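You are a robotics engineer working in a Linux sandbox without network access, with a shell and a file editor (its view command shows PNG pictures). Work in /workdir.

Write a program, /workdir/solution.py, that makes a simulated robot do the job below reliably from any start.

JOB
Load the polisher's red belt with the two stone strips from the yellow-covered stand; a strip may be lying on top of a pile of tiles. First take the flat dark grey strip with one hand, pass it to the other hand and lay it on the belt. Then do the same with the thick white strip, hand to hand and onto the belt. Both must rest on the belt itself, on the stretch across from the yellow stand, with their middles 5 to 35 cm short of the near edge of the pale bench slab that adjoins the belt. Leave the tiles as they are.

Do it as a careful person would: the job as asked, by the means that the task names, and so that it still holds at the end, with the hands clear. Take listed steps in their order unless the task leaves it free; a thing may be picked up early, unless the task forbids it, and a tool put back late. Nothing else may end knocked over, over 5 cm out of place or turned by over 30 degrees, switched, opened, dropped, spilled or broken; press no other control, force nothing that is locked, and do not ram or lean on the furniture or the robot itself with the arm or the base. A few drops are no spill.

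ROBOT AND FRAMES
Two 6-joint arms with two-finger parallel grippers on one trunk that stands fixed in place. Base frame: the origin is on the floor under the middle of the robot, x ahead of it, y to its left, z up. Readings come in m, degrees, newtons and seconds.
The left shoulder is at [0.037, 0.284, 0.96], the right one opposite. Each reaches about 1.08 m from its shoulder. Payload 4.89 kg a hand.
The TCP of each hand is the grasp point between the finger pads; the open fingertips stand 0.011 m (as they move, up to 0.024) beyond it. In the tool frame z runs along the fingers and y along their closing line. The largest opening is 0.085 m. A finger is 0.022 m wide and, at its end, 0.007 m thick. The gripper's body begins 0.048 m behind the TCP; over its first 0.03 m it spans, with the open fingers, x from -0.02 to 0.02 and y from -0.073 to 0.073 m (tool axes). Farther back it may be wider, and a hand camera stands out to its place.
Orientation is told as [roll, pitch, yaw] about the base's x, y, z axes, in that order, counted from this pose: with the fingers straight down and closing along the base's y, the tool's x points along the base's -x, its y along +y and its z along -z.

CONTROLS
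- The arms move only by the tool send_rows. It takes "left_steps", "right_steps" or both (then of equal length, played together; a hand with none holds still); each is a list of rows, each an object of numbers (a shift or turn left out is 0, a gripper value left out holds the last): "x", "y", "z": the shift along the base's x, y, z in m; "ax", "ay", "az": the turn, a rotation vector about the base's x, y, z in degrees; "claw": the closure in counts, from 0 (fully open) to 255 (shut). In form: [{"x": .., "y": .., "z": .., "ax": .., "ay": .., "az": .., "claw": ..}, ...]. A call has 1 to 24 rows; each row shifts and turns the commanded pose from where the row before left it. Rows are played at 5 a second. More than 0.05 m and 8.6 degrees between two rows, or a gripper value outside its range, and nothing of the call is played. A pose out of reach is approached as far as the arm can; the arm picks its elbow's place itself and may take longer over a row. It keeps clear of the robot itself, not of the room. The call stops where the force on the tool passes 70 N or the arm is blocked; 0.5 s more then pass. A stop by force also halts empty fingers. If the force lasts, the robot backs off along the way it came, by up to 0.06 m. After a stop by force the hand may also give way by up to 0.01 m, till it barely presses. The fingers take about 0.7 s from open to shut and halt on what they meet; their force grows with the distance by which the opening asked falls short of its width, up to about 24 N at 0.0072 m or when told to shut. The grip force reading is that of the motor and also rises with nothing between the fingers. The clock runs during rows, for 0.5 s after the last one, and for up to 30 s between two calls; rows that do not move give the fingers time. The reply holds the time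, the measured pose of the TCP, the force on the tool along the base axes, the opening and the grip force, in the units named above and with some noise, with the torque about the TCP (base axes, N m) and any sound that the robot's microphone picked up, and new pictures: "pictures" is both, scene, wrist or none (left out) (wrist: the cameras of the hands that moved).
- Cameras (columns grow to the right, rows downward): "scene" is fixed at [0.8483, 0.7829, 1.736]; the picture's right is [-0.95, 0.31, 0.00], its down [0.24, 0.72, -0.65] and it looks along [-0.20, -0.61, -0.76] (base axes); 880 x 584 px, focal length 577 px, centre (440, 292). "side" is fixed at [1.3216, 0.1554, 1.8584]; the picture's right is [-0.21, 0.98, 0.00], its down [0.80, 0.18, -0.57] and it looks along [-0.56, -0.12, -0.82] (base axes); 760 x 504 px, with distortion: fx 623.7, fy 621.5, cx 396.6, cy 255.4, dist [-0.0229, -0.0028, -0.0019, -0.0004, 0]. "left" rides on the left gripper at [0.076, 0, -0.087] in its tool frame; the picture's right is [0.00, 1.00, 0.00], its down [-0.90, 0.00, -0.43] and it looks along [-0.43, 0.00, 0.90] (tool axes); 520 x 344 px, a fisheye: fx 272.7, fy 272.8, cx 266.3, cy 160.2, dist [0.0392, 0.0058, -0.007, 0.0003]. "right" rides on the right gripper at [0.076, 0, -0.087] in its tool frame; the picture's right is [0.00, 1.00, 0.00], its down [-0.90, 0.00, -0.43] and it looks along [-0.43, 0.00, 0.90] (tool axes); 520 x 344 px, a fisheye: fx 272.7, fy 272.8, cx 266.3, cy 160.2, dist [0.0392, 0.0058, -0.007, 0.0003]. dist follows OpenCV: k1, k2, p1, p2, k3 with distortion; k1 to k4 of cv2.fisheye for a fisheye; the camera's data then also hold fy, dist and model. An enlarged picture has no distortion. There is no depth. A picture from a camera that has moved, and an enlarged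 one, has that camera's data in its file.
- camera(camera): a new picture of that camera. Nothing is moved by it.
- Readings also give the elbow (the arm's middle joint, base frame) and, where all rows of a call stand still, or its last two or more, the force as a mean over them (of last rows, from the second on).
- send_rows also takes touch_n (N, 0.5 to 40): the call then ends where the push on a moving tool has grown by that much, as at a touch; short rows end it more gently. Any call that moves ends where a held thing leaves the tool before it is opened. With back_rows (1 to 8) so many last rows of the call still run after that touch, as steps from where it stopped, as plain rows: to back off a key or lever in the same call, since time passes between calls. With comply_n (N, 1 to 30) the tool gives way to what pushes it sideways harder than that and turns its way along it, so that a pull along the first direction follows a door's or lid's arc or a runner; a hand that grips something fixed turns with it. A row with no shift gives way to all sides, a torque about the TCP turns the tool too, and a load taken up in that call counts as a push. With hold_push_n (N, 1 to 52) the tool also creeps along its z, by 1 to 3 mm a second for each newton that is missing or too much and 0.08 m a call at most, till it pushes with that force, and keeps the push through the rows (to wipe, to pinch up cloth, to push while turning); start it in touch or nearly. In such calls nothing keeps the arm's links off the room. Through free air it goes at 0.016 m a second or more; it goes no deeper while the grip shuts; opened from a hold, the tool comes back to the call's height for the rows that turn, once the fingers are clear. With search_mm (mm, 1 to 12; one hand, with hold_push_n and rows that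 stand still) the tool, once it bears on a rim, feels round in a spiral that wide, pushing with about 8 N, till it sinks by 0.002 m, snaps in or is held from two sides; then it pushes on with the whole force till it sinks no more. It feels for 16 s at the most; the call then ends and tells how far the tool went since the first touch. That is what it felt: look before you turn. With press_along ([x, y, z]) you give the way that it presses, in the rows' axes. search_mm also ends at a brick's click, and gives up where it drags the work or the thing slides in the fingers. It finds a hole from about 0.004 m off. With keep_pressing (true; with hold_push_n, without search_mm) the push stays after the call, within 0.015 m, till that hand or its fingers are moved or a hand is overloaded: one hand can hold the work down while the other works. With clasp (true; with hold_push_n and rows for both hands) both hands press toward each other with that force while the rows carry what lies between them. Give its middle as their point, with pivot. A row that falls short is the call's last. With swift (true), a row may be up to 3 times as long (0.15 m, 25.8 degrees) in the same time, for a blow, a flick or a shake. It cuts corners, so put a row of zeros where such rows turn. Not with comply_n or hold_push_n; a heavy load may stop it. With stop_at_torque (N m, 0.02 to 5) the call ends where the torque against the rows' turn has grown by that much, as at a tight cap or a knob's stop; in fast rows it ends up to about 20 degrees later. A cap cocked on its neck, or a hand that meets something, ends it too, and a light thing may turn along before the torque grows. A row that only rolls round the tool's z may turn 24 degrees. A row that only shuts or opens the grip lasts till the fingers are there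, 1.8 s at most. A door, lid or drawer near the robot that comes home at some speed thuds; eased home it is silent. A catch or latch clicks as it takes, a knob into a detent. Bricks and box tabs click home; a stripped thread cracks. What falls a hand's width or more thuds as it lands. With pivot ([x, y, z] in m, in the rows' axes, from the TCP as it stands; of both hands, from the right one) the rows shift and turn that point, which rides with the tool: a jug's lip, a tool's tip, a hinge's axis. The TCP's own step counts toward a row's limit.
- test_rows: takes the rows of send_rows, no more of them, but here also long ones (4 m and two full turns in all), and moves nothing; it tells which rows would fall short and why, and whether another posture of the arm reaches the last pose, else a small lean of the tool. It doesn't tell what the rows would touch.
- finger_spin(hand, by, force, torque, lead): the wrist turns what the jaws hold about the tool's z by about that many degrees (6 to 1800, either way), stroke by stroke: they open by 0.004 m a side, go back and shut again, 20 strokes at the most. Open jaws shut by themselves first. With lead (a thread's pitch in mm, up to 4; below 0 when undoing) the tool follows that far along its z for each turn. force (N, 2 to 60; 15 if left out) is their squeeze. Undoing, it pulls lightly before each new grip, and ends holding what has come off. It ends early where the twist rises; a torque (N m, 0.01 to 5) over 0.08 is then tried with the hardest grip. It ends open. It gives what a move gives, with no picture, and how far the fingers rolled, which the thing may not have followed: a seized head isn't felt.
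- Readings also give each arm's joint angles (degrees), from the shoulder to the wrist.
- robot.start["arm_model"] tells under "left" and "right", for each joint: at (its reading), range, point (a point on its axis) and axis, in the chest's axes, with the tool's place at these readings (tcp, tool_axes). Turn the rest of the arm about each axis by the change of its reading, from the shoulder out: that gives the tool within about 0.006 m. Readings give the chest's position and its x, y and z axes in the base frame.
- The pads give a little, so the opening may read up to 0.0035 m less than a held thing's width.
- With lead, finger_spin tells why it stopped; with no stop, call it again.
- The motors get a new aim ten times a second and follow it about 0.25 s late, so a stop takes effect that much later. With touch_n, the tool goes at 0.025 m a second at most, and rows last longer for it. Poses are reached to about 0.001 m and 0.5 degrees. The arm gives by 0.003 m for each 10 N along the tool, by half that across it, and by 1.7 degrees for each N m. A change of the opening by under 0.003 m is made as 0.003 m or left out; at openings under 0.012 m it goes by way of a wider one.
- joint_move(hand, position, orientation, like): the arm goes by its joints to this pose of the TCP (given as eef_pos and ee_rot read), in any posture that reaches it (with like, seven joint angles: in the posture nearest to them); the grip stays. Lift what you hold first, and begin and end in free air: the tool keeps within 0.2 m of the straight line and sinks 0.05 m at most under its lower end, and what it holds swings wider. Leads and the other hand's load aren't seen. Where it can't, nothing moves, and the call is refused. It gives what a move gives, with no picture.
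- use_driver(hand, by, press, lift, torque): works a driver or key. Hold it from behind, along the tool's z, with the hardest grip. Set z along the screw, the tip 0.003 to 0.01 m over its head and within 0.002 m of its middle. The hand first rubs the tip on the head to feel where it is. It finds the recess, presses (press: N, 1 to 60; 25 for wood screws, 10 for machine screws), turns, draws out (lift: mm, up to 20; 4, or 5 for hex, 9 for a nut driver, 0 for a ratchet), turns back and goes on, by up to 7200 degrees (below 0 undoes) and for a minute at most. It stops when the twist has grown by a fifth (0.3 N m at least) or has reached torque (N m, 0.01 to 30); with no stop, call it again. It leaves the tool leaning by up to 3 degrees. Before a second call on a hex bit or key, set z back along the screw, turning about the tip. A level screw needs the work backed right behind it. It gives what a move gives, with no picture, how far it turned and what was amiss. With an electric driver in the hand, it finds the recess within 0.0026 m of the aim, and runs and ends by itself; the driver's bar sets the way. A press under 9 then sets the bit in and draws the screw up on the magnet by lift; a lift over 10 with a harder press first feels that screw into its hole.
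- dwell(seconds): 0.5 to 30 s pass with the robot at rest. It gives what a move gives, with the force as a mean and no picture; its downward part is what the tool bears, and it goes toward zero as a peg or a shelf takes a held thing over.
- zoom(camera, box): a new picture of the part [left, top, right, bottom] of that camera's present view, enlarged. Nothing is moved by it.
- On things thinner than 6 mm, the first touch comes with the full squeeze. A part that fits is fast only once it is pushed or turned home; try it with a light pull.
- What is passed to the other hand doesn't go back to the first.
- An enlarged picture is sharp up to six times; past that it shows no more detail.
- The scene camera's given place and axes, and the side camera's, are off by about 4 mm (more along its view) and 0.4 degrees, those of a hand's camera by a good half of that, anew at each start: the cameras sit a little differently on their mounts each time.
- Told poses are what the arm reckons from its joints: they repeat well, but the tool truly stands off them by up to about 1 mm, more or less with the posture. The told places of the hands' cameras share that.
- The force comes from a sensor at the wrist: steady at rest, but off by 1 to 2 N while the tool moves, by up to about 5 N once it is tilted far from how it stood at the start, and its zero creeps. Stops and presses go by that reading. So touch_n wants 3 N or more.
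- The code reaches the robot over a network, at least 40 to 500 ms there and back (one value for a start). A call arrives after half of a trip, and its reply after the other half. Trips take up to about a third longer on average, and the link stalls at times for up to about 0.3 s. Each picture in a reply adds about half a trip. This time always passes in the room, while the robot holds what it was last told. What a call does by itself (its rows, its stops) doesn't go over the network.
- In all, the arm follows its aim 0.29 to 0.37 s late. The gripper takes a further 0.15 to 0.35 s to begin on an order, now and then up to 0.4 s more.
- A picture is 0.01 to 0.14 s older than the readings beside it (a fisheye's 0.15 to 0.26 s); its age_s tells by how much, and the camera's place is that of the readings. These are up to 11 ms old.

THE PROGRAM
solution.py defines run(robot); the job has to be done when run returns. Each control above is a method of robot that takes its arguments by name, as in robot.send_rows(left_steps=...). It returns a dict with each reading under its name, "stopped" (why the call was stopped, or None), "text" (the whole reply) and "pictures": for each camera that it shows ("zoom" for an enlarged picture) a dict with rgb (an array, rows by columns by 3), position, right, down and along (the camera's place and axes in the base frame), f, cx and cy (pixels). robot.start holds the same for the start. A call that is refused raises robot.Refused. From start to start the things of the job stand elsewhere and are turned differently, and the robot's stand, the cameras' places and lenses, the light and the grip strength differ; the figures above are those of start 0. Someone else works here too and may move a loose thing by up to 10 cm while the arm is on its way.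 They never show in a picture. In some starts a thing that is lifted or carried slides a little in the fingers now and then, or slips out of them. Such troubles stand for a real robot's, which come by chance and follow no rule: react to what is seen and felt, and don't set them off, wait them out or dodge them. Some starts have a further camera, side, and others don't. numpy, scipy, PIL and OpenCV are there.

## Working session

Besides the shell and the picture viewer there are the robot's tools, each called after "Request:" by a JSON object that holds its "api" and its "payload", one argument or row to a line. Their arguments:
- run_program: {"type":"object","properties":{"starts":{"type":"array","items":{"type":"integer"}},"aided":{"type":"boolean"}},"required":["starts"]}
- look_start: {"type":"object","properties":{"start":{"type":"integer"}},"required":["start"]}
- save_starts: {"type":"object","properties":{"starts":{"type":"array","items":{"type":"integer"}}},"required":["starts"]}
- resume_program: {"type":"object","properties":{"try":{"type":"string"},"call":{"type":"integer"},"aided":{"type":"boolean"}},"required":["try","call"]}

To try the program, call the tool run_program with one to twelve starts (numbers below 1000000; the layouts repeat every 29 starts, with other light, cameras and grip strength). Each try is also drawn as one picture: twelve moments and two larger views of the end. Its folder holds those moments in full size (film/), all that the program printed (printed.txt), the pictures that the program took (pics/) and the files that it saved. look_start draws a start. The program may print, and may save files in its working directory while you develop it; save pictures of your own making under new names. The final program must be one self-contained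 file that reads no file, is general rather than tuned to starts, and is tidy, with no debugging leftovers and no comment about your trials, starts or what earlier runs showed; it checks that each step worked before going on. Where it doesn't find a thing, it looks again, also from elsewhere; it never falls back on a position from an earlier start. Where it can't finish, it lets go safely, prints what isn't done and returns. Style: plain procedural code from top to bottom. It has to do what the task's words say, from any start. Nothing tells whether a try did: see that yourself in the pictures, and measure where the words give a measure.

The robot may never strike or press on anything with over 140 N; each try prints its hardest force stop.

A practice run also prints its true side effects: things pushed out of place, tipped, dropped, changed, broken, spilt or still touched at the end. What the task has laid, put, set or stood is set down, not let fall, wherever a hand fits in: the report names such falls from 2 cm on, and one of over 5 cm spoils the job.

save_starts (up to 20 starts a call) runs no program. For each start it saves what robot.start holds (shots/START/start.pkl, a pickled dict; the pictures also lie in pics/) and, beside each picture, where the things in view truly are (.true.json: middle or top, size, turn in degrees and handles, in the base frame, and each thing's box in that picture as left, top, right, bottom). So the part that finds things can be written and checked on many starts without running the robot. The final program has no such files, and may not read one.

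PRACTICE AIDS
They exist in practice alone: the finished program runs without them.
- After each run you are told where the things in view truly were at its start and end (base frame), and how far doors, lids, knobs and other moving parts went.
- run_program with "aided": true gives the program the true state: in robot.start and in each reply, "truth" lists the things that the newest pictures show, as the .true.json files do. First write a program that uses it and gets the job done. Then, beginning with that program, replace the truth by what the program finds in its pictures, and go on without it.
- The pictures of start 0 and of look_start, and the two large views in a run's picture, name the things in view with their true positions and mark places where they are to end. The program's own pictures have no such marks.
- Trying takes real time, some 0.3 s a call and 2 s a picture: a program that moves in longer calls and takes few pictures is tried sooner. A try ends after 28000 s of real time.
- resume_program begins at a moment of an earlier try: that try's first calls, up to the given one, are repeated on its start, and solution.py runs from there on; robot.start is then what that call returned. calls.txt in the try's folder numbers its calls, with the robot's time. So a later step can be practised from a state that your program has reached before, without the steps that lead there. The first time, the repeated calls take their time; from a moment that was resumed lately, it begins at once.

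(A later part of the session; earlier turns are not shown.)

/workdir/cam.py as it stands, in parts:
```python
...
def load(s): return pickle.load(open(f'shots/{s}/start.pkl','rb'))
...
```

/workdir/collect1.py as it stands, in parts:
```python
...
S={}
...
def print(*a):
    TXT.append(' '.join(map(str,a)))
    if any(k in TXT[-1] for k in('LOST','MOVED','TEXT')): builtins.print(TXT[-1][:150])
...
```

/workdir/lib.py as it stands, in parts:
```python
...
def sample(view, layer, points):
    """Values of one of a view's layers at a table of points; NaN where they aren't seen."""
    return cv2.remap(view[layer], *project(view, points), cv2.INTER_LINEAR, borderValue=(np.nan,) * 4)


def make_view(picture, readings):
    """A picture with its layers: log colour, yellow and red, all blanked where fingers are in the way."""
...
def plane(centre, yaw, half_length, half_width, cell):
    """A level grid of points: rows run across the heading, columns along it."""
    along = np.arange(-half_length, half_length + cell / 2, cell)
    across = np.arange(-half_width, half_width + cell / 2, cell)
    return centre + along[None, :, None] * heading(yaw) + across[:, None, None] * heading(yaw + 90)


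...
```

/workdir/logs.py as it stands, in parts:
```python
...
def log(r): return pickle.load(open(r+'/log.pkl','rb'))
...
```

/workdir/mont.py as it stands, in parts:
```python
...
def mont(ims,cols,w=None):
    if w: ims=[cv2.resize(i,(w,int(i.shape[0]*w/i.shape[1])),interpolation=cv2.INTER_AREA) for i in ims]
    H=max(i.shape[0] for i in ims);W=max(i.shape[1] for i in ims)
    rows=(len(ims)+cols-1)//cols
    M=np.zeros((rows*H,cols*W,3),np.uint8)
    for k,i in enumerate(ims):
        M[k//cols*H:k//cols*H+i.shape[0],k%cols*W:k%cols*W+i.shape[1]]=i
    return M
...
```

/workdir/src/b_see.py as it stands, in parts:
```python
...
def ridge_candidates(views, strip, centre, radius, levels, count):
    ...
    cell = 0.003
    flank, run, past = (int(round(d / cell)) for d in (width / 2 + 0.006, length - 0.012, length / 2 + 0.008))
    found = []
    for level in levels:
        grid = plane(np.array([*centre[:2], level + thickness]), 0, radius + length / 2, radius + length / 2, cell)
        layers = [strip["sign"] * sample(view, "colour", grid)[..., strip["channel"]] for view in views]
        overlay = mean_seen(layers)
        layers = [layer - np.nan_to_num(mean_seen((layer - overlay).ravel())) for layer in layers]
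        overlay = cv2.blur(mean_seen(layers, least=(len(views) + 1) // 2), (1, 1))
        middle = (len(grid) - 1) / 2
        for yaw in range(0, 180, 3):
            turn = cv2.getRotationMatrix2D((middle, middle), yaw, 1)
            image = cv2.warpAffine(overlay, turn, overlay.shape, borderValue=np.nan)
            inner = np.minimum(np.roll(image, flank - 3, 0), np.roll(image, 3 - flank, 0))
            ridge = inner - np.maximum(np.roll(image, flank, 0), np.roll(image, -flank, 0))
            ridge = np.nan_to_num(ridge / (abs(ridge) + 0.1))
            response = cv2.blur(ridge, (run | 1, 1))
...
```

```bash
cd /workdir; cat collect1.py; echo ------; cat kin.py; echo ------; cat cam.py; echo -----; cat logs.py; echo ----; cat t1.py; cat build.sh; cat mont.py; cat pm.py
```

```text
import numpy as np, cv2, pickle
from scipy.spatial.transform import Rotation as Rot
DOWN=np.diag([-1.,1.,-1.])
S={}
def hand_R(yaw,lean):
    return Rot.from_euler('z',yaw,degrees=True).as_matrix()@Rot.from_euler('y',-lean,degrees=True).as_matrix()@DOWN
def pose(h):
    r=S['r']; return np.array(r[h+'_eef_pos']),Rot.from_euler('xyz',r[h+'_ee_rot'],degrees=True).as_matrix()@DOWN
def move(robot,goals,step=0.045,turn=8.0,claw={},**kw):
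    d={}
    n=1
    for h,(p,R) in goals.items():
        p0,R0=pose(h); d[h]=(np.array(p)-p0,Rot.from_matrix(R@R0.T).as_rotvec(degrees=True))
        n=max(n,int(np.ceil(np.linalg.norm(d[h][0])/step)),int(np.ceil(np.linalg.norm(d[h][1])/turn)))
    rows={h:[dict(zip(['x','y','z','ax','ay','az'],map(float,np.r_[d[h][0],d[h][1]]/n))) for i in range(n)] for h in d}
    for h in claw: rows[h][0]['claw']=claw[h]
    for i in range(0,n,24):
        S['r']=robot.send_rows(**{h+'_steps':rows[h][i:i+24] for h in rows},**kw)
        if S['r']['stopped']: print('STOP',S['r']['stopped']);break
    return S['r']
def grip(robot,h,c,n=5):
    S['r']=robot.send_rows(**{h+'_steps':[{'claw':c}]+[{}]*(n-1)});return S['r']
def show(tag,h):
    r=S['r'];print(tag,'t',r['t'],h,r[h+'_eef_pos'],r[h+'_ee_rot'],'F',r[h+'_ft_force'],'M',r[h+'_moment'],'open',r[h+'_opening'],r[h+'_finger_force'],'q',r[h+'_joint angles'],r['stopped'])
LOG=[]
import builtins
TXT=[]
def print(*a):
    TXT.append(' '.join(map(str,a)))
    if any(k in TXT[-1] for k in('LOST','MOVED','TEXT')): builtins.print(TXT[-1][:150])
T={}
def note(tag,r=None):
    r=r or S['r']
    for t in r.get('truth',[]): T[t['name']]=t
    LOG.append(dict(tag=tag,pics=r['pictures'],truth=r.get('truth'),read={k:v for k,v in S['r'].items() if k not in('pictures','truth','text')}))
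def snap(robot,tag,c):
    r=robot.camera(camera=c);note(tag,r);return r
def inhand(tag,h,name):
    t=T[name];p,R=pose(h);r=S['r']
    print(f"{tag:10s} t={r['t']:6.1f} {name[:6]} c={t['centre']} yaw={t['yaw']} tilt={t['tilt']} rel={(1000*R.T@(np.array(t['centre'])-p)).round()} open={r[h+'_opening']} ff={r[h+'_finger_force']} F={r[h+'_ft_force']} M={r[h+'_moment']}", r['stopped'] or '', [k for k in r if 'sound' in k or 'hear' in k])
    base=('t:','left_','right_','chest','left joints','right joints','pictures')
    for l in r['text'].split('\n'):
        if not l.startswith(base) and 'as much as was asked' not in l: print('      TEXT',l)
def unit(a): return np.array([np.cos(np.radians(a)),np.sin(np.radians(a)),0])
Z=np.array([0,0,1.])
def claw(o): return int(round(255*(1-o/0.0852)))
def run(robot):
    try: job(robot)
    finally: pickle.dump(LOG,open('log.pkl','wb'));open('log.txt','w').write('\n'.join(TXT))
def job(robot):
    S['r']=robot.start;note('start')
    b=T['start of the belt'];by=b['yaw']+90;U=unit(by);V=unit(by+90);G=np.array(b['top'])
    W=lambda u,v,z: G*[1,1,0]+(u-0.8)*U+(v+0.406)*V+z*Z
    L=[(0.64,0.46,1.17),(0.74,0.34,1.15),(0.74,0.55,1.15),(0.80,0.44,1.12)]
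    Rr=[(0.68,-0.40,1.13),(0.76,-0.25,1.10),(0.74,-0.48,1.10),(0.68,-0.33,1.13)]
    for a,c in zip(L,Rr):
        move(robot,{'left':(W(*a),hand_R(by,0)),'right':(W(*c),hand_R(by,12))},pictures='wrist');note('survey')
    for name,w,h,side in [('broken stone strip',0.02,0.012,-0.025),('stone strip',0.026,0.03,0.022)]:
        if name=='stone strip':
            for a in L[1:]:
                move(robot,{'left':(W(*a),hand_R(by,0))},pictures='wrist');note('survey2')
        for attempt in range(4):
            snap(robot,'scene','scene')
            t=T[name];c=np.array(t['centre']);inhand('plan','left',name)
            if c[2]<0.7: return
            yaw=(t['yaw']-by+90)%180-90
            if name!='stone strip':
                yaw=(t['yaw']-by)%180
                if yaw>97 and (c-W(0.8,0.415,0))@U<-0.11: yaw-=180
                lean=18 if (c-W(0.8,0.415,0))@U<-0.11 else 30
            else: lean=18
            yaw+=by
            R=hand_R(yaw,lean);back=R[:,0]*[1,1,0];back/=np.linalg.norm(back)
            low=0.0215*np.cos(np.radians(lean))+0.011*np.sin(np.radians(lean))
            g=c+0.03*back+Z*(low-h/2)
            p,_=pose('left')
            move(robot,{'left':(np.r_[(g-0.1*R[:,2])[:2],1.12],R)},claw={'left':claw(w+0.025)},pictures='wrist');note('high');inhand('high','left',name)
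            if np.linalg.norm(np.array(T[name]['centre'])-c)>0.004: print('MOVED');continue
            move(robot,{'left':(g-0.1*R[:,2],R)},pictures='wrist');note('hover');inhand('hover','left',name)
            if np.linalg.norm(np.array(T[name]['centre'])-c)>0.004: print('MOVED');move(robot,{'left':(np.r_[(g-0.1*R[:,2])[:2],1.12],R)});continue
            move(robot,{'left':(g+Z*(h+0.012),R)},pictures='wrist');note('low');inhand('low','left',name)
            if np.linalg.norm(np.array(T[name]['centre'])-c)>0.004: print('MOVED');move(robot,{'left':(np.r_[(g-0.1*R[:,2])[:2],1.12],R)});continue
            move(robot,{'left':(g-Z*0.006,R)},step=0.004,touch_n=4);p,_=pose('left');print('touch err',p[2]-g[2])
            move(robot,{'left':(p+Z*0.004,R)})
            grip(robot,'left',255);snap(robot,'gripped','left');inhand('gripped','left',name)
            p,_=pose('left')
            move(robot,{'left':(p+Z*0.03,R)},step=0.01,pictures='wrist');note('lift');inhand('lift','left',name)
            if S['r']['left_opening']>0.01:
                move(robot,{'left':(np.r_[(p-0.1*R[:,2])[:2],max(1.08,p[2]+0.06)],R)},step=0.03,pictures='wrist');note('lift2');inhand('lift2','left',name)
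            if S['r']['left_opening']>0.01: break
            print('LOST');snap(robot,'scene','scene');inhand('lost','left',name)
            move(robot,{'left':(np.r_[(p-0.1*R[:,2])[:2],1.12],R)},claw={'left':0})
        H=np.array([0.52,0,1.08])
        RR=hand_R(90,18);RL=hand_R(-90,lean)
        move(robot,{'right':(H+[0.09,-0.15,0.08],RR)},claw={'right':0})
        ym=(yaw-90)/2;p,_=pose('left')
        move(robot,{'left':((p+H)/2,hand_R(ym,lean))},step=0.03,turn=6,pictures='wrist');note('carry');inhand('carry','left',name)
        if S['r']['left_opening']>0.01:
            move(robot,{'left':(H+[0,0.03,0],RL)},step=0.03,turn=6,pictures='wrist');note('ho_left');inhand('ho','left',name)
        if S['r']['left_opening']<0.01: print('LOST');snap(robot,'scene','scene');snap(robot,'scene','side');inhand('lost','left',name);return
        snap(robot,'ho_right','right')
        move(robot,{'right':(H+[-0.09,-0.15,0.08],RR)},pictures='wrist');note('ho_right')
        move(robot,{'right':(H+[0,-0.07,0.07],RR)},claw={'right':claw(w+0.025)},pictures='wrist');note('ho_right');inhand('ho2','left',name)
        c=np.array(T[name]['centre'])
        low=0.024*np.cos(np.radians(18))+0.011*np.sin(np.radians(18))
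        g=c+[0,-0.03,low-h/2-0.001]
        move(robot,{'right':(g,RR)},step=0.01,touch_n=6)
        grip(robot,'right',255);snap(robot,'both','right');inhand('both','right',name)
        grip(robot,'left',claw(w+0.03));inhand('letgo','right',name)
        move(robot,{'left':(H+[0,0.1,0.08],RL)});snap(robot,'taken','right');inhand('taken','right',name)
        R=hand_R(by,18);g=W(0.78,-0.406+side,0.83+low)
        move(robot,{'right':(g+0.12*Z,R)},step=0.03,turn=6,pictures='wrist');note('over');inhand('over','right',name)
        move(robot,{'right':(g+0.02*Z,R)},step=0.02,pictures='wrist');note('over2');inhand('over2','right',name)
        move(robot,{'right':(g-0.02*Z,R)},step=0.003,touch_n=8 if h>0.02 else 5,pictures='wrist');note('down');inhand('down','right',name)
        grip(robot,'right',claw(w+0.012))
        p,_=pose('right')
        move(robot,{'right':(p+0.1*Z,R)},step=0.02,pictures='wrist');note('laid');inhand('laid','right',name)
        move(robot,{'right':(W(0.70,-0.36,1.08),hand_R(by,5))},claw={'right':0},pictures='wrist');note('check')
        move(robot,{'right':(W(0.70,-0.46,1.08),hand_R(by,5))},pictures='wrist');note('check')
------
import numpy as np
from scipy.spatial.transform import Rotation as Rot
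DOWN=np.diag([-1.,1.,-1.])
def hand_R(yaw,lean):
    # lean>0: hand's body leans toward the camera side (tool +x)
    return Rot.from_euler('z',yaw,degrees=True).as_matrix()@Rot.from_euler('y',-lean,degrees=True).as_matrix()@DOWN
def fk(m,q):
    R=np.eye(3);t=np.zeros(3);pts=[];axs=[]
    for i in range(7):
        a=np.array(m['axis'][i]);p=np.array(m['point'][i])
        pts.append(R@p+t);axs.append(R@a)
        if not a.any(): continue
        r=Rot.from_rotvec(a/np.linalg.norm(a)*np.radians(q[i]-m['at'][i])).as_matrix()
        t=t+R@(p-r@p);R=R@r
    off=np.array([0,0,0.96])
    return R@np.array(m['tcp'])+t+off,R@np.array(m['tool_axes']).T,np.array(pts)+off,np.array(axs)
def ik(m,p,R,q0):
    q=np.array(q0,float)
    for it in range(100):
        P,Rr,pts,axs=fk(m,q)
        e=np.r_[p-P,0.3*Rot.from_matrix(R@Rr.T).as_rotvec()]
        if np.linalg.norm(e)<2e-4: return q,True
        J=np.c_[np.cross(axs,P-pts),0.3*axs].T
        dq=J.T@np.linalg.solve(J@J.T+1e-4*np.eye(6),e)
        dq*=min(1,0.3/np.abs(dq).max())
        q+=np.degrees(dq)
    return q,False
if __name__=='__main__':
    from cam import load
    d=load(0);M=d['arm_model']
    np.set_printoptions(precision=3,suppress=True,linewidth=160)
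    def T(h,p,yaw,lean):
        q,ok=ik(M[h],np.array(p),hand_R(yaw,lean),M[h]['at']);print(h,p,yaw,lean,ok,q.round(0))
    print(hand_R(0,20))
    T('left',[.9,.415,.98],0,20);T('left',[.919,.415,.98],0,0);T('left',[.919,.415,1.08],0,0);T('left',[.87,.415,1.1],0,20)
    T('left',[.7,.43,.82],-90,20);T('left',[.7,.43,.82],90,20);T('left',[.7,.38,.82],50,20)
    for x in(.45,.55,.65):
        T('left',[x,.03,1.05],-90,20);T('right',[x,-.03,1.05],90,20)
    T('right',[.83,-.41,.84],0,20);T('right',[.83,.19,.84],45,20);T('right',[.83,.19,.94],45,20)
    T('left',[.3,.82,.98],45,20);T('left',[.19,.71,.82],-45,20);T('left',[.19,.71,.82],135,20)
    for z in (1.1,1.2,1.3):
        for x in(.7,.8,.9):
            T('left',[x,.41,z],0,-25)
            T('left',[x,.41,z],0,0)
------
import numpy as np, cv2, pickle, json, glob
def load(s): return pickle.load(open(f'shots/{s}/start.pkl','rb'))
def truth(s):
    T={}
    for f in glob.glob(f'shots/{s}/pics/*.true.json'):
        for t in json.load(open(f))['things']: T[t['name']]=t
    return T
def project(p,P):
    P=np.asarray(P,float); d=P-np.asarray(p['position'])
    X=d@np.asarray(p['right']);Y=d@np.asarray(p['down']);Z=d@np.asarray(p['along'])
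    m=p.get('model'); fx=p['f']; fy=p.get('fy',fx)
    if m=='fisheye':
        r=np.hypot(X,Y)+1e-12; th=np.arctan2(r,Z); k=p['dist']; t2=th*th
        td=th*(1+t2*(k[0]+t2*(k[1]+t2*(k[2]+t2*k[3]))))
        x=X/r*td;y=Y/r*td; ok=th<1.35
    else:
        ok=Z>0.02; Z=np.where(ok,Z,1); x=X/Z;y=Y/Z
        if m=='radial':
            k=p['dist'];r2=x*x+y*y; ok=ok&(r2<1.5); q=1+r2*(k[0]+r2*(k[1]+r2*k[4]))
            x,y=x*q+2*k[2]*x*y+k[3]*(r2+2*x*x), y*q+k[2]*(r2+2*y*y)+2*k[3]*x*y
    return np.stack([np.where(ok,fx*x+p['cx'],-1e4),np.where(ok,fy*y+p['cy'],-1e4)],-1)
def ortho(p,z,x0,x1,y0,y1,res,o=(0,0),yaw=0):
    xs=np.arange(x1,x0,-res);ys=np.arange(y1,y0,-res)
    X,Y=np.meshgrid(xs,ys,indexing='ij')
    c,s=np.cos(yaw),np.sin(yaw)
    P=np.stack([o[0]+c*X-s*Y,o[1]+s*X+c*Y,np.full_like(X,z)],-1)
    uv=project(p,P).astype(np.float32)
    return cv2.remap(p['rgb'],uv[...,0],uv[...,1],cv2.INTER_CUBIC)
def grid(im,x0,x1,y0,y1,res,step=0.1):
    im=im.copy()
    for x in np.arange(np.ceil(x0/step)*step,x1,step):
        r=int(round((x1-x)/res)); im[r:r+1,::3]=(0,255,0); cv2.putText(im,'%.2f'%x,(0,r),0,0.4,(0,255,0))
    for y in np.arange(np.ceil(y0/step)*step,y1,step):
        c=int(round((y1-y)/res)); im[::3,c:c+1]=(0,255,0); cv2.putText(im,'%.2f'%y,(c,10),0,0.4,(0,255,0))
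    return im
def frame(s):
    t=truth(s)['start of the belt']; yaw=np.radians(t['yaw']+90); c,sn=np.cos(yaw),np.sin(yaw)
    g=np.array(t['top'][:2]); o=g-np.array([[c,-sn],[sn,c]])@np.array([0.8,-0.406])
    return o,yaw
-----
import pickle,glob,numpy as np,cv2
from mont import mont
def runs(pat='runs/00[67]_*'): return sorted(glob.glob(pat),key=lambda f:int(f.split('start')[-1]))
def log(r): return pickle.load(open(r+'/log.pkl','rb'))
def lab(rgb,t):
    i=np.ascontiguousarray(rgb[:,:,::-1]);cv2.putText(i,t,(5,20),0,0.6,(0,255,0),2);return i
----
from logs import *
import lib,time
from lib import *
np.set_printoptions(precision=3,suppress=True,linewidth=200)
def tpose(t): return np.array([*t['centre'],t['yaw'],0.])
def err(p,t):
    d=(p[:3]-t[:3])@strip_axes(t)*1000
    return '%5.1f %5.1f %5.1f %5.1f'%(*d,wrap(p[3]-t[3],180))
if __name__=='__main__':
  for r in runs():
    L=log(r);S=[e for e in L if e['tag']=='survey']
    T={t['name']:t for e in S for t in e['truth']}
    t0=time.time();views=[make_view(e['pics']['left'],e['read']) for e in S];t1=time.time()
    c=np.array(T['stone strip']['centre'])+[-0.03,0.03,0]
    for strip,n in((DARK,'broken stone strip'),(WHITE,'stone strip')):
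        t2=time.time();C=ridge_candidates(views,strip,c,0.25,np.arange(0.785,1.03,0.008),6);t3=time.time()
        out=[(refine(views,strip,p,(1,1,1,1,0)),s,p) for s,p in C]
        t=tpose(T[n]);print(r[-7:],n[:5],'%.1f %.1f %.1f'%(t1-t0,t3-t2,time.time()-t3),' | '.join('%.2f %.2f %s'%(s,sc,err(p,t)) for (p,sc),s,_ in sorted(out,key=lambda o:-o[0][1])[:1]), '|| others', ['%.2f/%.2f'%(s,sc) for (p,sc),s,_ in out if np.linalg.norm(p[:3]-t[:3])>0.008])
cat src/[a-z]_*.py > ${1:-lib.py}
import pickle,sys,cv2,numpy as np
def load(s): return pickle.load(open(f'shots/{s}/start.pkl','rb'))
def mont(ims,cols,w=None):
    if w: ims=[cv2.resize(i,(w,int(i.shape[0]*w/i.shape[1])),interpolation=cv2.INTER_AREA) for i in ims]
    H=max(i.shape[0] for i in ims);W=max(i.shape[1] for i in ims)
    rows=(len(ims)+cols-1)//cols
    M=np.zeros((rows*H,cols*W,3),np.uint8)
    for k,i in enumerate(ims):
        M[k//cols*H:k//cols*H+i.shape[0],k%cols*W:k%cols*W+i.shape[1]]=i
    return M
if __name__=='__main__':
    cam=sys.argv[1];ss=[int(x) for x in sys.argv[2].split(',')]
    ims=[]
    for s in ss:
        i=load(s)['pictures'][cam]['rgb'][:,:,::-1].copy()
        cv2.putText(i,str(s),(5,30),0,1,(0,255,0),2);ims.append(i)
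    cv2.imwrite(sys.argv[3],mont(ims,int(sys.argv[4]),int(sys.argv[5])))
import sys,glob,cv2,os
from mont import mont
run=glob.glob(f'runs/{sys.argv[1]}_*')[0]
pat=sys.argv[2].split(',')
fs=sorted(f for p in pat for f in glob.glob(f'{run}/pics/{p}*.png'))
ims=[]
for f in fs:
    i=cv2.imread(f);cv2.putText(i,os.path.basename(f)[:-4],(5,20),0,0.6,(0,255,0),2);ims.append(i)
cv2.imwrite('v/m1.png',mont(ims,int(sys.argv[3]),int(sys.argv[4]) if len(sys.argv)>4 else None))
print(len(fs))
```

```bash
cd /workdir; cat > t0.py <<'E'
from logs import *
from lib import *
r='runs/006_start3';L=log(r);S=[e for e in L if e['tag']=='survey']
print(S[0]['pics']['left'].keys(), S[0]['pics']['left']['model'], S[0]['pics']['left']['dist'])
views=[make_view(e['pics']['left'],e['read']) for e in S]
ims=[]
for v in views:
    c=np.nan_to_num(np.exp(v['colour'])-12,nan=0).clip(0,255).astype(np.uint8);ims.append(c[:,:,::-1])
g=plane(np.array([0.83,0.45,0.812]),0,0.35,0.35,0.003)
for v in views:
    s=sample(v,'colour',g);print(s.shape,np.isfinite(s).mean())
    ims.append(np.nan_to_num(np.exp(s)-12,nan=0).clip(0,255).astype(np.uint8)[:,:,::-1])
cv2.imwrite('v/m1.png',mont(ims,4,400))
E
sh build.sh; python t0.py
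```

```text
dict_keys(['position', 'right', 'down', 'along', 'f', 'cx', 'cy', 'fy', 'dist', 'model', 'age_s', 'rgb']) fisheye [ 0.0392  0.0058 -0.007   0.0003]
(234, 234, 3) 0.7593323106143619
(234, 234, 3) 0.6795784936810578
(234, 234, 3) 0.6740265906932573
(234, 234, 3) 0.5939075169844401
```

View /workdir/v/m1.png

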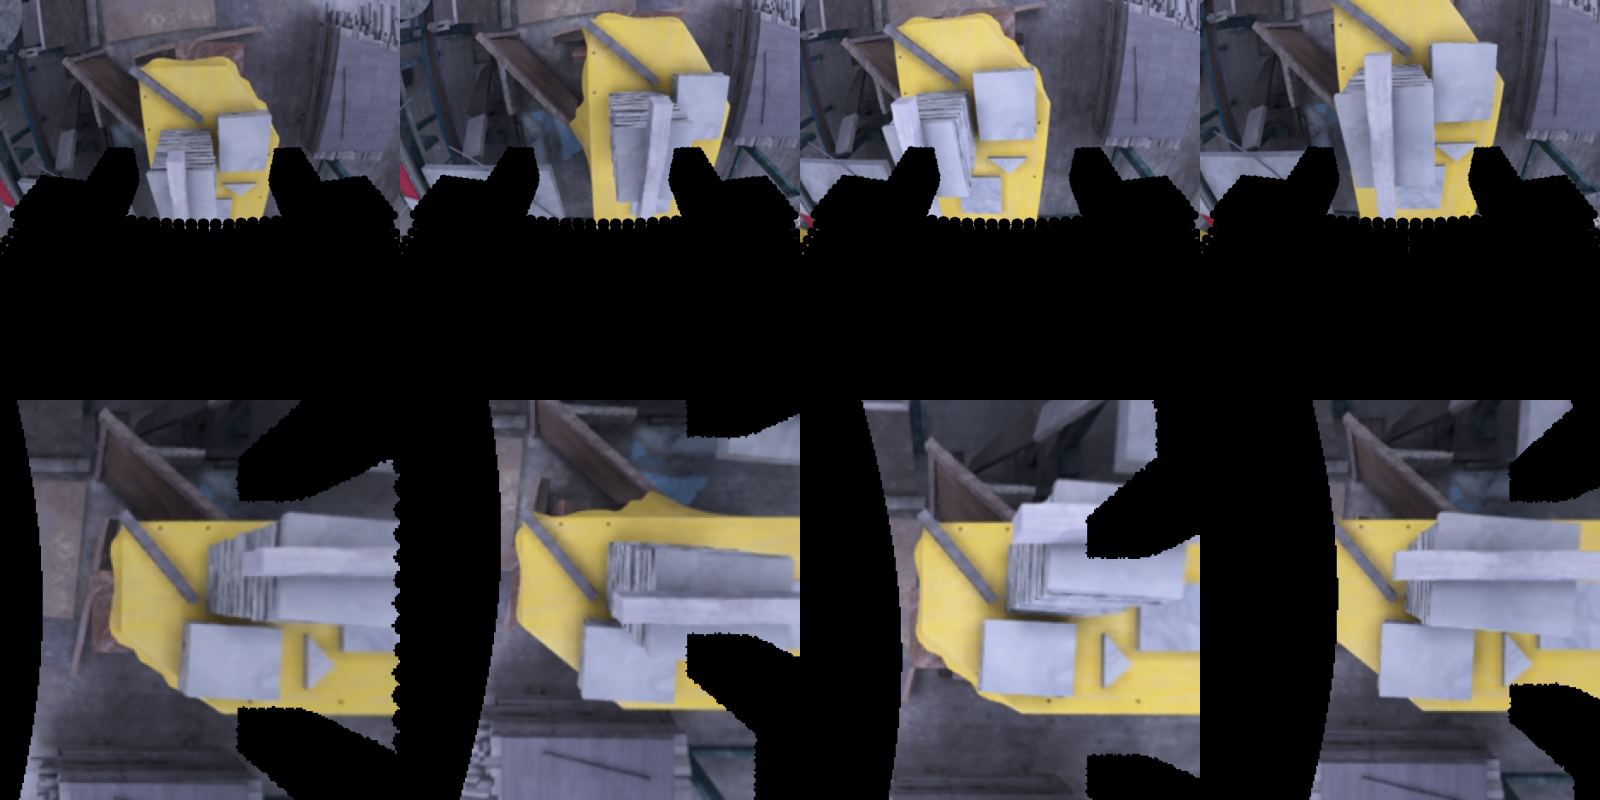

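```bash
cd /workdir; sed -i 's/overlay = cv2.blur(mean_seen(layers, least=(len(views) + 1) \/\/ 2), (1, 1))/overlay = mean_seen(layers, least=(len(views) + 1) \/\/ 2)/' src/b_see.py; sh build.sh; python t1.py
```

```text
_start1 broke 0.1 1.3 0.3 0.65 0.67   0.9  -0.2   1.0   0.8 || others ['0.72/0.46', '0.71/0.46']
_start1 stone 0.1 1.4 0.3 0.53 0.46  -1.5  -0.5   0.5  -0.2 || others ['0.47/0.23', '0.46/0.38', '0.43/0.37']
_start2 broke 0.1 1.2 0.4 0.78 0.49 485.8 -101.1  76.5 -11.2 || others ['0.78/0.49', '0.78/0.49', '0.74/0.49', '0.71/0.49', '0.67/0.47', '0.67/0.47']
_start2 stone 0.1 1.3 0.3 0.48 0.52   0.6   2.3  -4.0  -0.2 || others ['0.48/0.36', '0.48/0.27', '0.45/0.37']
_start3 broke 0.1 1.3 0.3 0.77 0.49 495.3  61.5  72.5   4.2 || others ['0.77/0.49', '0.74/0.49', '0.74/0.48', '0.70/0.41', '0.67/0.48', '0.66/0.48']
_start3 stone 0.1 1.4 0.3 0.62 0.52   1.0  -3.0  -1.0   0.0 || others ['0.50/0.35', '0.44/0.33', '0.44/0.44', '0.43/0.39']
_start5 broke 0.1 1.2 0.3 0.67 0.53 -25.6   0.2  -9.0   0.2 || others ['0.71/0.52', '0.70/0.51', '0.69/0.49', '0.68/0.51', '0.67/0.53', '0.65/0.43']
_start5 stone 0.1 1.3 0.3 0.44 0.52  -0.5   3.5  -6.5   0.0 || others ['0.55/0.25', '0.42/0.35', '0.41/0.35', '0.40/0.41', '0.37/0.35']
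_start6 broke 0.1 1.2 0.3 0.73 0.67   1.9  -1.0  -1.0  -0.2 || others ['0.74/0.46', '0.71/0.45', '0.67/0.43', '0.67/0.46']
_start6 stone 0.1 1.4 0.3 0.51 0.47   1.5   1.0  -4.5   0.0 || others ['0.48/0.24', '0.42/0.34', '0.41/0.34']
_start7 broke 0.1 1.2 0.3 0.74 0.67   0.9  -1.2  -1.0   0.2 || others ['0.71/0.51', '0.70/0.49', '0.68/0.44', '0.66/0.40']
_start7 stone 0.1 1.4 0.3 0.54 0.45  -1.5  -2.1  -4.0  -0.5 || others ['0.48/0.27', '0.42/0.35', '0.42/0.42', '0.41/0.37', '0.41/0.37']
_start8 broke 0.1 1.2 0.3 0.72 0.67   2.3  -4.3   0.5   0.5 || others ['0.76/0.50', '0.68/0.48', '0.68/0.48', '0.66/0.44']
_start8 stone 0.1 1.4 0.3 0.65 0.52  -3.5  -2.0  -2.0  -0.2 || others ['0.46/0.38', '0.44/0.39', '0.44/0.25']
_start9 broke 0.1 1.3 0.3 0.75 0.70   0.2   2.8  -2.0   0.0 || others ['0.70/0.47', '0.69/0.44', '0.67/0.42']
_start9 stone 0.1 1.4 0.3 0.56 0.49   3.0   0.0  -4.5  -0.2 || others ['0.47/0.39', '0.46/0.39', '0.45/0.24', '0.43/0.33']
start10 broke 0.1 1.2 0.3 0.76 0.64  -3.5   1.6  -5.5  -0.5 || others ['0.76/0.47', '0.76/0.47', '0.73/0.46', '0.70/0.46']
start10 stone 0.1 1.3 0.3 0.55 0.50  -2.0  -4.5  -5.5  -0.8 || others ['0.47/0.24', '0.44/0.37', '0.43/0.36']
start11 broke 0.1 1.2 0.3 0.73 0.68   1.0  -5.6   2.0  -0.5 || others ['0.77/0.50', '0.74/0.49', '0.73/0.45']
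start11 stone 0.1 1.4 0.3 0.44 0.49  -5.3  -0.4   1.5  -0.5 || others ['0.44/0.26', '0.43/0.28', '0.43/0.34']
start12 broke 0.1 1.2 0.3 0.74 0.66   1.0   0.7   0.0  -0.5 || others ['0.78/0.51', '0.74/0.50', '0.70/0.51', '0.68/0.48']
start12 stone 0.1 1.3 0.3 0.50 0.47   0.6  -1.4   0.0  -0.2 || others ['0.46/0.38', '0.44/0.22', '0.43/0.35', '0.43/0.33']
start13 broke 0.1 1.2 0.3 0.64 0.69   1.3   0.7  -1.5   0.2 || others ['0.72/0.50', '0.69/0.49', '0.69/0.42', '0.63/0.46', '0.62/0.42']
start13 stone 0.1 1.3 0.3 0.44 0.46   0.0  -2.0  -2.5  -0.2 || others ['0.47/0.26', '0.47/0.25', '0.41/0.35', '0.39/0.33', '0.37/0.33']
start14 broke 0.1 1.3 0.3 0.79 0.50 459.2 -174.6  75.5 -21.2 || others ['0.80/0.50', '0.79/0.50', '0.75/0.48', '0.72/0.47', '0.71/0.46', '0.69/0.47']
start14 stone 0.1 1.4 0.3 0.56 0.51   0.0   2.5 -10.0  -0.2 || others ['0.56/0.51', '0.51/0.51', '0.48/0.26', '0.44/0.25', '0.43/0.35', '0.42/0.51']
start15 broke 0.1 1.3 0.3 0.70 0.57 -18.5  -2.6  -8.5  -0.5 || others ['0.77/0.52', '0.76/0.50', '0.75/0.51', '0.70/0.57', '0.69/0.51', '0.67/0.51']
start15 stone 0.1 1.5 0.3 0.49 0.50  -3.0  -3.0  -2.5  -0.2 || others ['0.48/0.37', '0.48/0.28', '0.46/0.27', '0.45/0.36']
start16 broke 0.1 1.3 0.3 0.72 0.70   4.7   1.8  -8.5   0.2 || others ['0.76/0.70', '0.74/0.69', '0.72/0.70', '0.65/0.56', '0.56/0.53']
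start16 stone 0.1 1.5 0.5 0.53 0.54 -20.0  -4.7 -10.0  -0.5 || others ['0.62/0.53', '0.60/0.52', '0.57/0.52', '0.55/0.53', '0.53/0.54', '0.50/0.44']
start17 broke 0.1 1.4 0.3 0.76 0.68   2.0  -2.3  -3.5  -0.5 || others ['0.77/0.51', '0.73/0.49', '0.71/0.49', '0.70/0.62']
start17 stone 0.1 1.5 0.4 0.64 0.51  -2.0  -2.5  -5.0  -0.5 || others ['0.50/0.34', '0.49/0.25', '0.46/0.37']
start18 broke 0.1 1.4 0.4 0.75 0.63   1.0   3.3  -8.0   0.8 || others ['0.75/0.63', '0.68/0.63', '0.68/0.41', '0.65/0.42', '0.64/0.43', '0.62/0.41']
start18 stone 0.1 1.5 0.3 0.61 0.49   2.0  -3.0 -13.0  -0.5 || others ['0.63/0.49', '0.61/0.49', '0.50/0.49', '0.50/0.38', '0.44/0.27', '0.43/0.42']
start19 broke 0.1 1.4 0.4 0.67 0.68   5.5   0.4  -6.5   0.0 || others ['0.75/0.68', '0.69/0.42', '0.67/0.68', '0.66/0.39', '0.65/0.42', '0.62/0.41']
start19 stone 0.1 1.4 0.3 0.60 0.48   2.0  -6.0  -8.0  -0.8 || others ['0.60/0.48', '0.51/0.48', '0.47/0.27', '0.47/0.38', '0.46/0.48', '0.45/0.48']
```

```bash
cd /workdir; python - <<'E'
from cam import *
from mont import mont
ims=[]
for s in (3,16,21):
    d=load(s)
    for c in ('scene','side','left','right'):
        ims.append(cv2.resize(d['pictures'][c]['rgb'][:,:,::-1],(480,318),interpolation=cv2.INTER_AREA) if c in d['pictures'] else np.zeros((318,480,3),np.uint8))
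cv2.imwrite('v/m1.png',mont(ims,4))
for s in range(29):
    d=load(s);print(s,np.round(d['pictures']['scene']['position'],2),'side' in d['pictures'],d['left_eef_pos'],d['right_eef_pos'])
E
```

```text
0 [0.85 0.78 1.74] True [0.5207, 0.2076, 1.1528] [0.5053, -0.2423, 1.1669]
1 [1.28 0.58 1.69] True [0.4977, 0.2589, 1.194] [0.5243, -0.1986, 1.1706]
2 [ 1.14 -0.57  1.78] True [0.5036, 0.246, 1.1527] [0.5111, -0.2289, 1.1278]
3 [ 1.46 -0.46  1.6 ] True [0.4501, 0.1495, 1.2215] [0.5626, -0.2493, 1.1662]
4 [ 0.85 -0.86  1.55] True [0.5403, 0.2622, 1.138] [0.5143, -0.2229, 1.1696]
5 [0.96 0.54 1.86] True [0.4975, 0.2593, 1.1956] [0.5113, -0.2294, 1.1874]
6 [ 1.43 -0.18  1.76] True [0.5065, 0.2405, 1.1831] [0.5062, -0.2402, 1.1804]
7 [ 1.31 -0.62  1.63] True [0.5328, 0.1745, 1.155] [0.4785, -0.2917, 1.2168]
8 [1.03 0.6  1.79] True [0.4548, 0.1351, 1.1988] [0.5867, -0.2962, 1.1815]
9 [1.33 0.19 1.86] True [0.5421, 0.1463, 1.1355] [0.5081, -0.2379, 1.2164]
10 [ 1.35 -0.43  1.75] True [0.5191, 0.211, 1.2136] [0.5352, -0.1675, 1.1865]
11 [1.29 0.18 1.87] True [0.51, 0.2323, 1.1545] [0.4961, -0.2599, 1.1365]
12 [1.33 0.31 1.78] True [0.6128, 0.2552, 1.1294] [0.4445, -0.1652, 1.2229]
13 [ 0.83 -0.69  1.77] True [0.5058, 0.241, 1.1226] [0.5274, -0.1898, 1.1524]
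14 [0.75 0.66 1.82] True [0.5887, 0.2781, 1.158] [0.4392, -0.179, 1.2193]
15 [ 1.3  -0.52  1.75] True [0.4599, 0.118, 1.2201] [0.4886, -0.2748, 1.201]
16 [1.35 0.49 1.59] True [0.2996, 0.7733, 1.1484] [0.4708, 0.0537, 1.1501]
17 [1.37 0.73 2.09] True [0.5992, 0.2759, 1.1373] [0.5174, -0.2153, 1.1875]
18 [0.93 0.7  1.72] True [0.5581, 0.2279, 1.1752] [0.5134, -0.2248, 1.2094]
19 [ 1.15 -0.67  1.66] True [0.5971, 0.2423, 1.1286] [0.6144, -0.33, 1.1272]
20 [ 0.97 -0.74  1.7 ] True [0.5267, 0.192, 1.1693] [0.5327, -0.1743, 1.156]
21 [ 1.13 -0.64  1.7 ] True [0.4968, 0.2596, 1.1346] [0.5222, -0.2033, 1.1248]
22 [1.22 0.32 1.86] True [0.4993, 0.2551, 1.2161] [0.4406, -0.1765, 1.2155]
23 [1.12 0.6  1.79] True [0.515, 0.2211, 1.1472] [0.451, -0.1462, 1.2004]
24 [ 0.8  -0.81  1.63] True [0.5286, 0.1875, 1.1275] [0.4483, -0.155, 1.2002]
25 [ 0.86 -0.8   1.65] True [0.5245, 0.1969, 1.1352] [0.5713, -0.2682, 1.1489]
26 [ 1.32 -0.5   1.69] True [0.5845, 0.2374, 1.145] [0.524, -0.1994, 1.1711]
27 [ 1.48 -0.32  1.68] True [0.5058, 0.2417, 1.1439] [0.4969, -0.2589, 1.2169]
28 [ 1.56 -0.26  1.55] True [0.5276, 0.1871, 1.1348] [0.4441, -0.1662, 1.2249]
```

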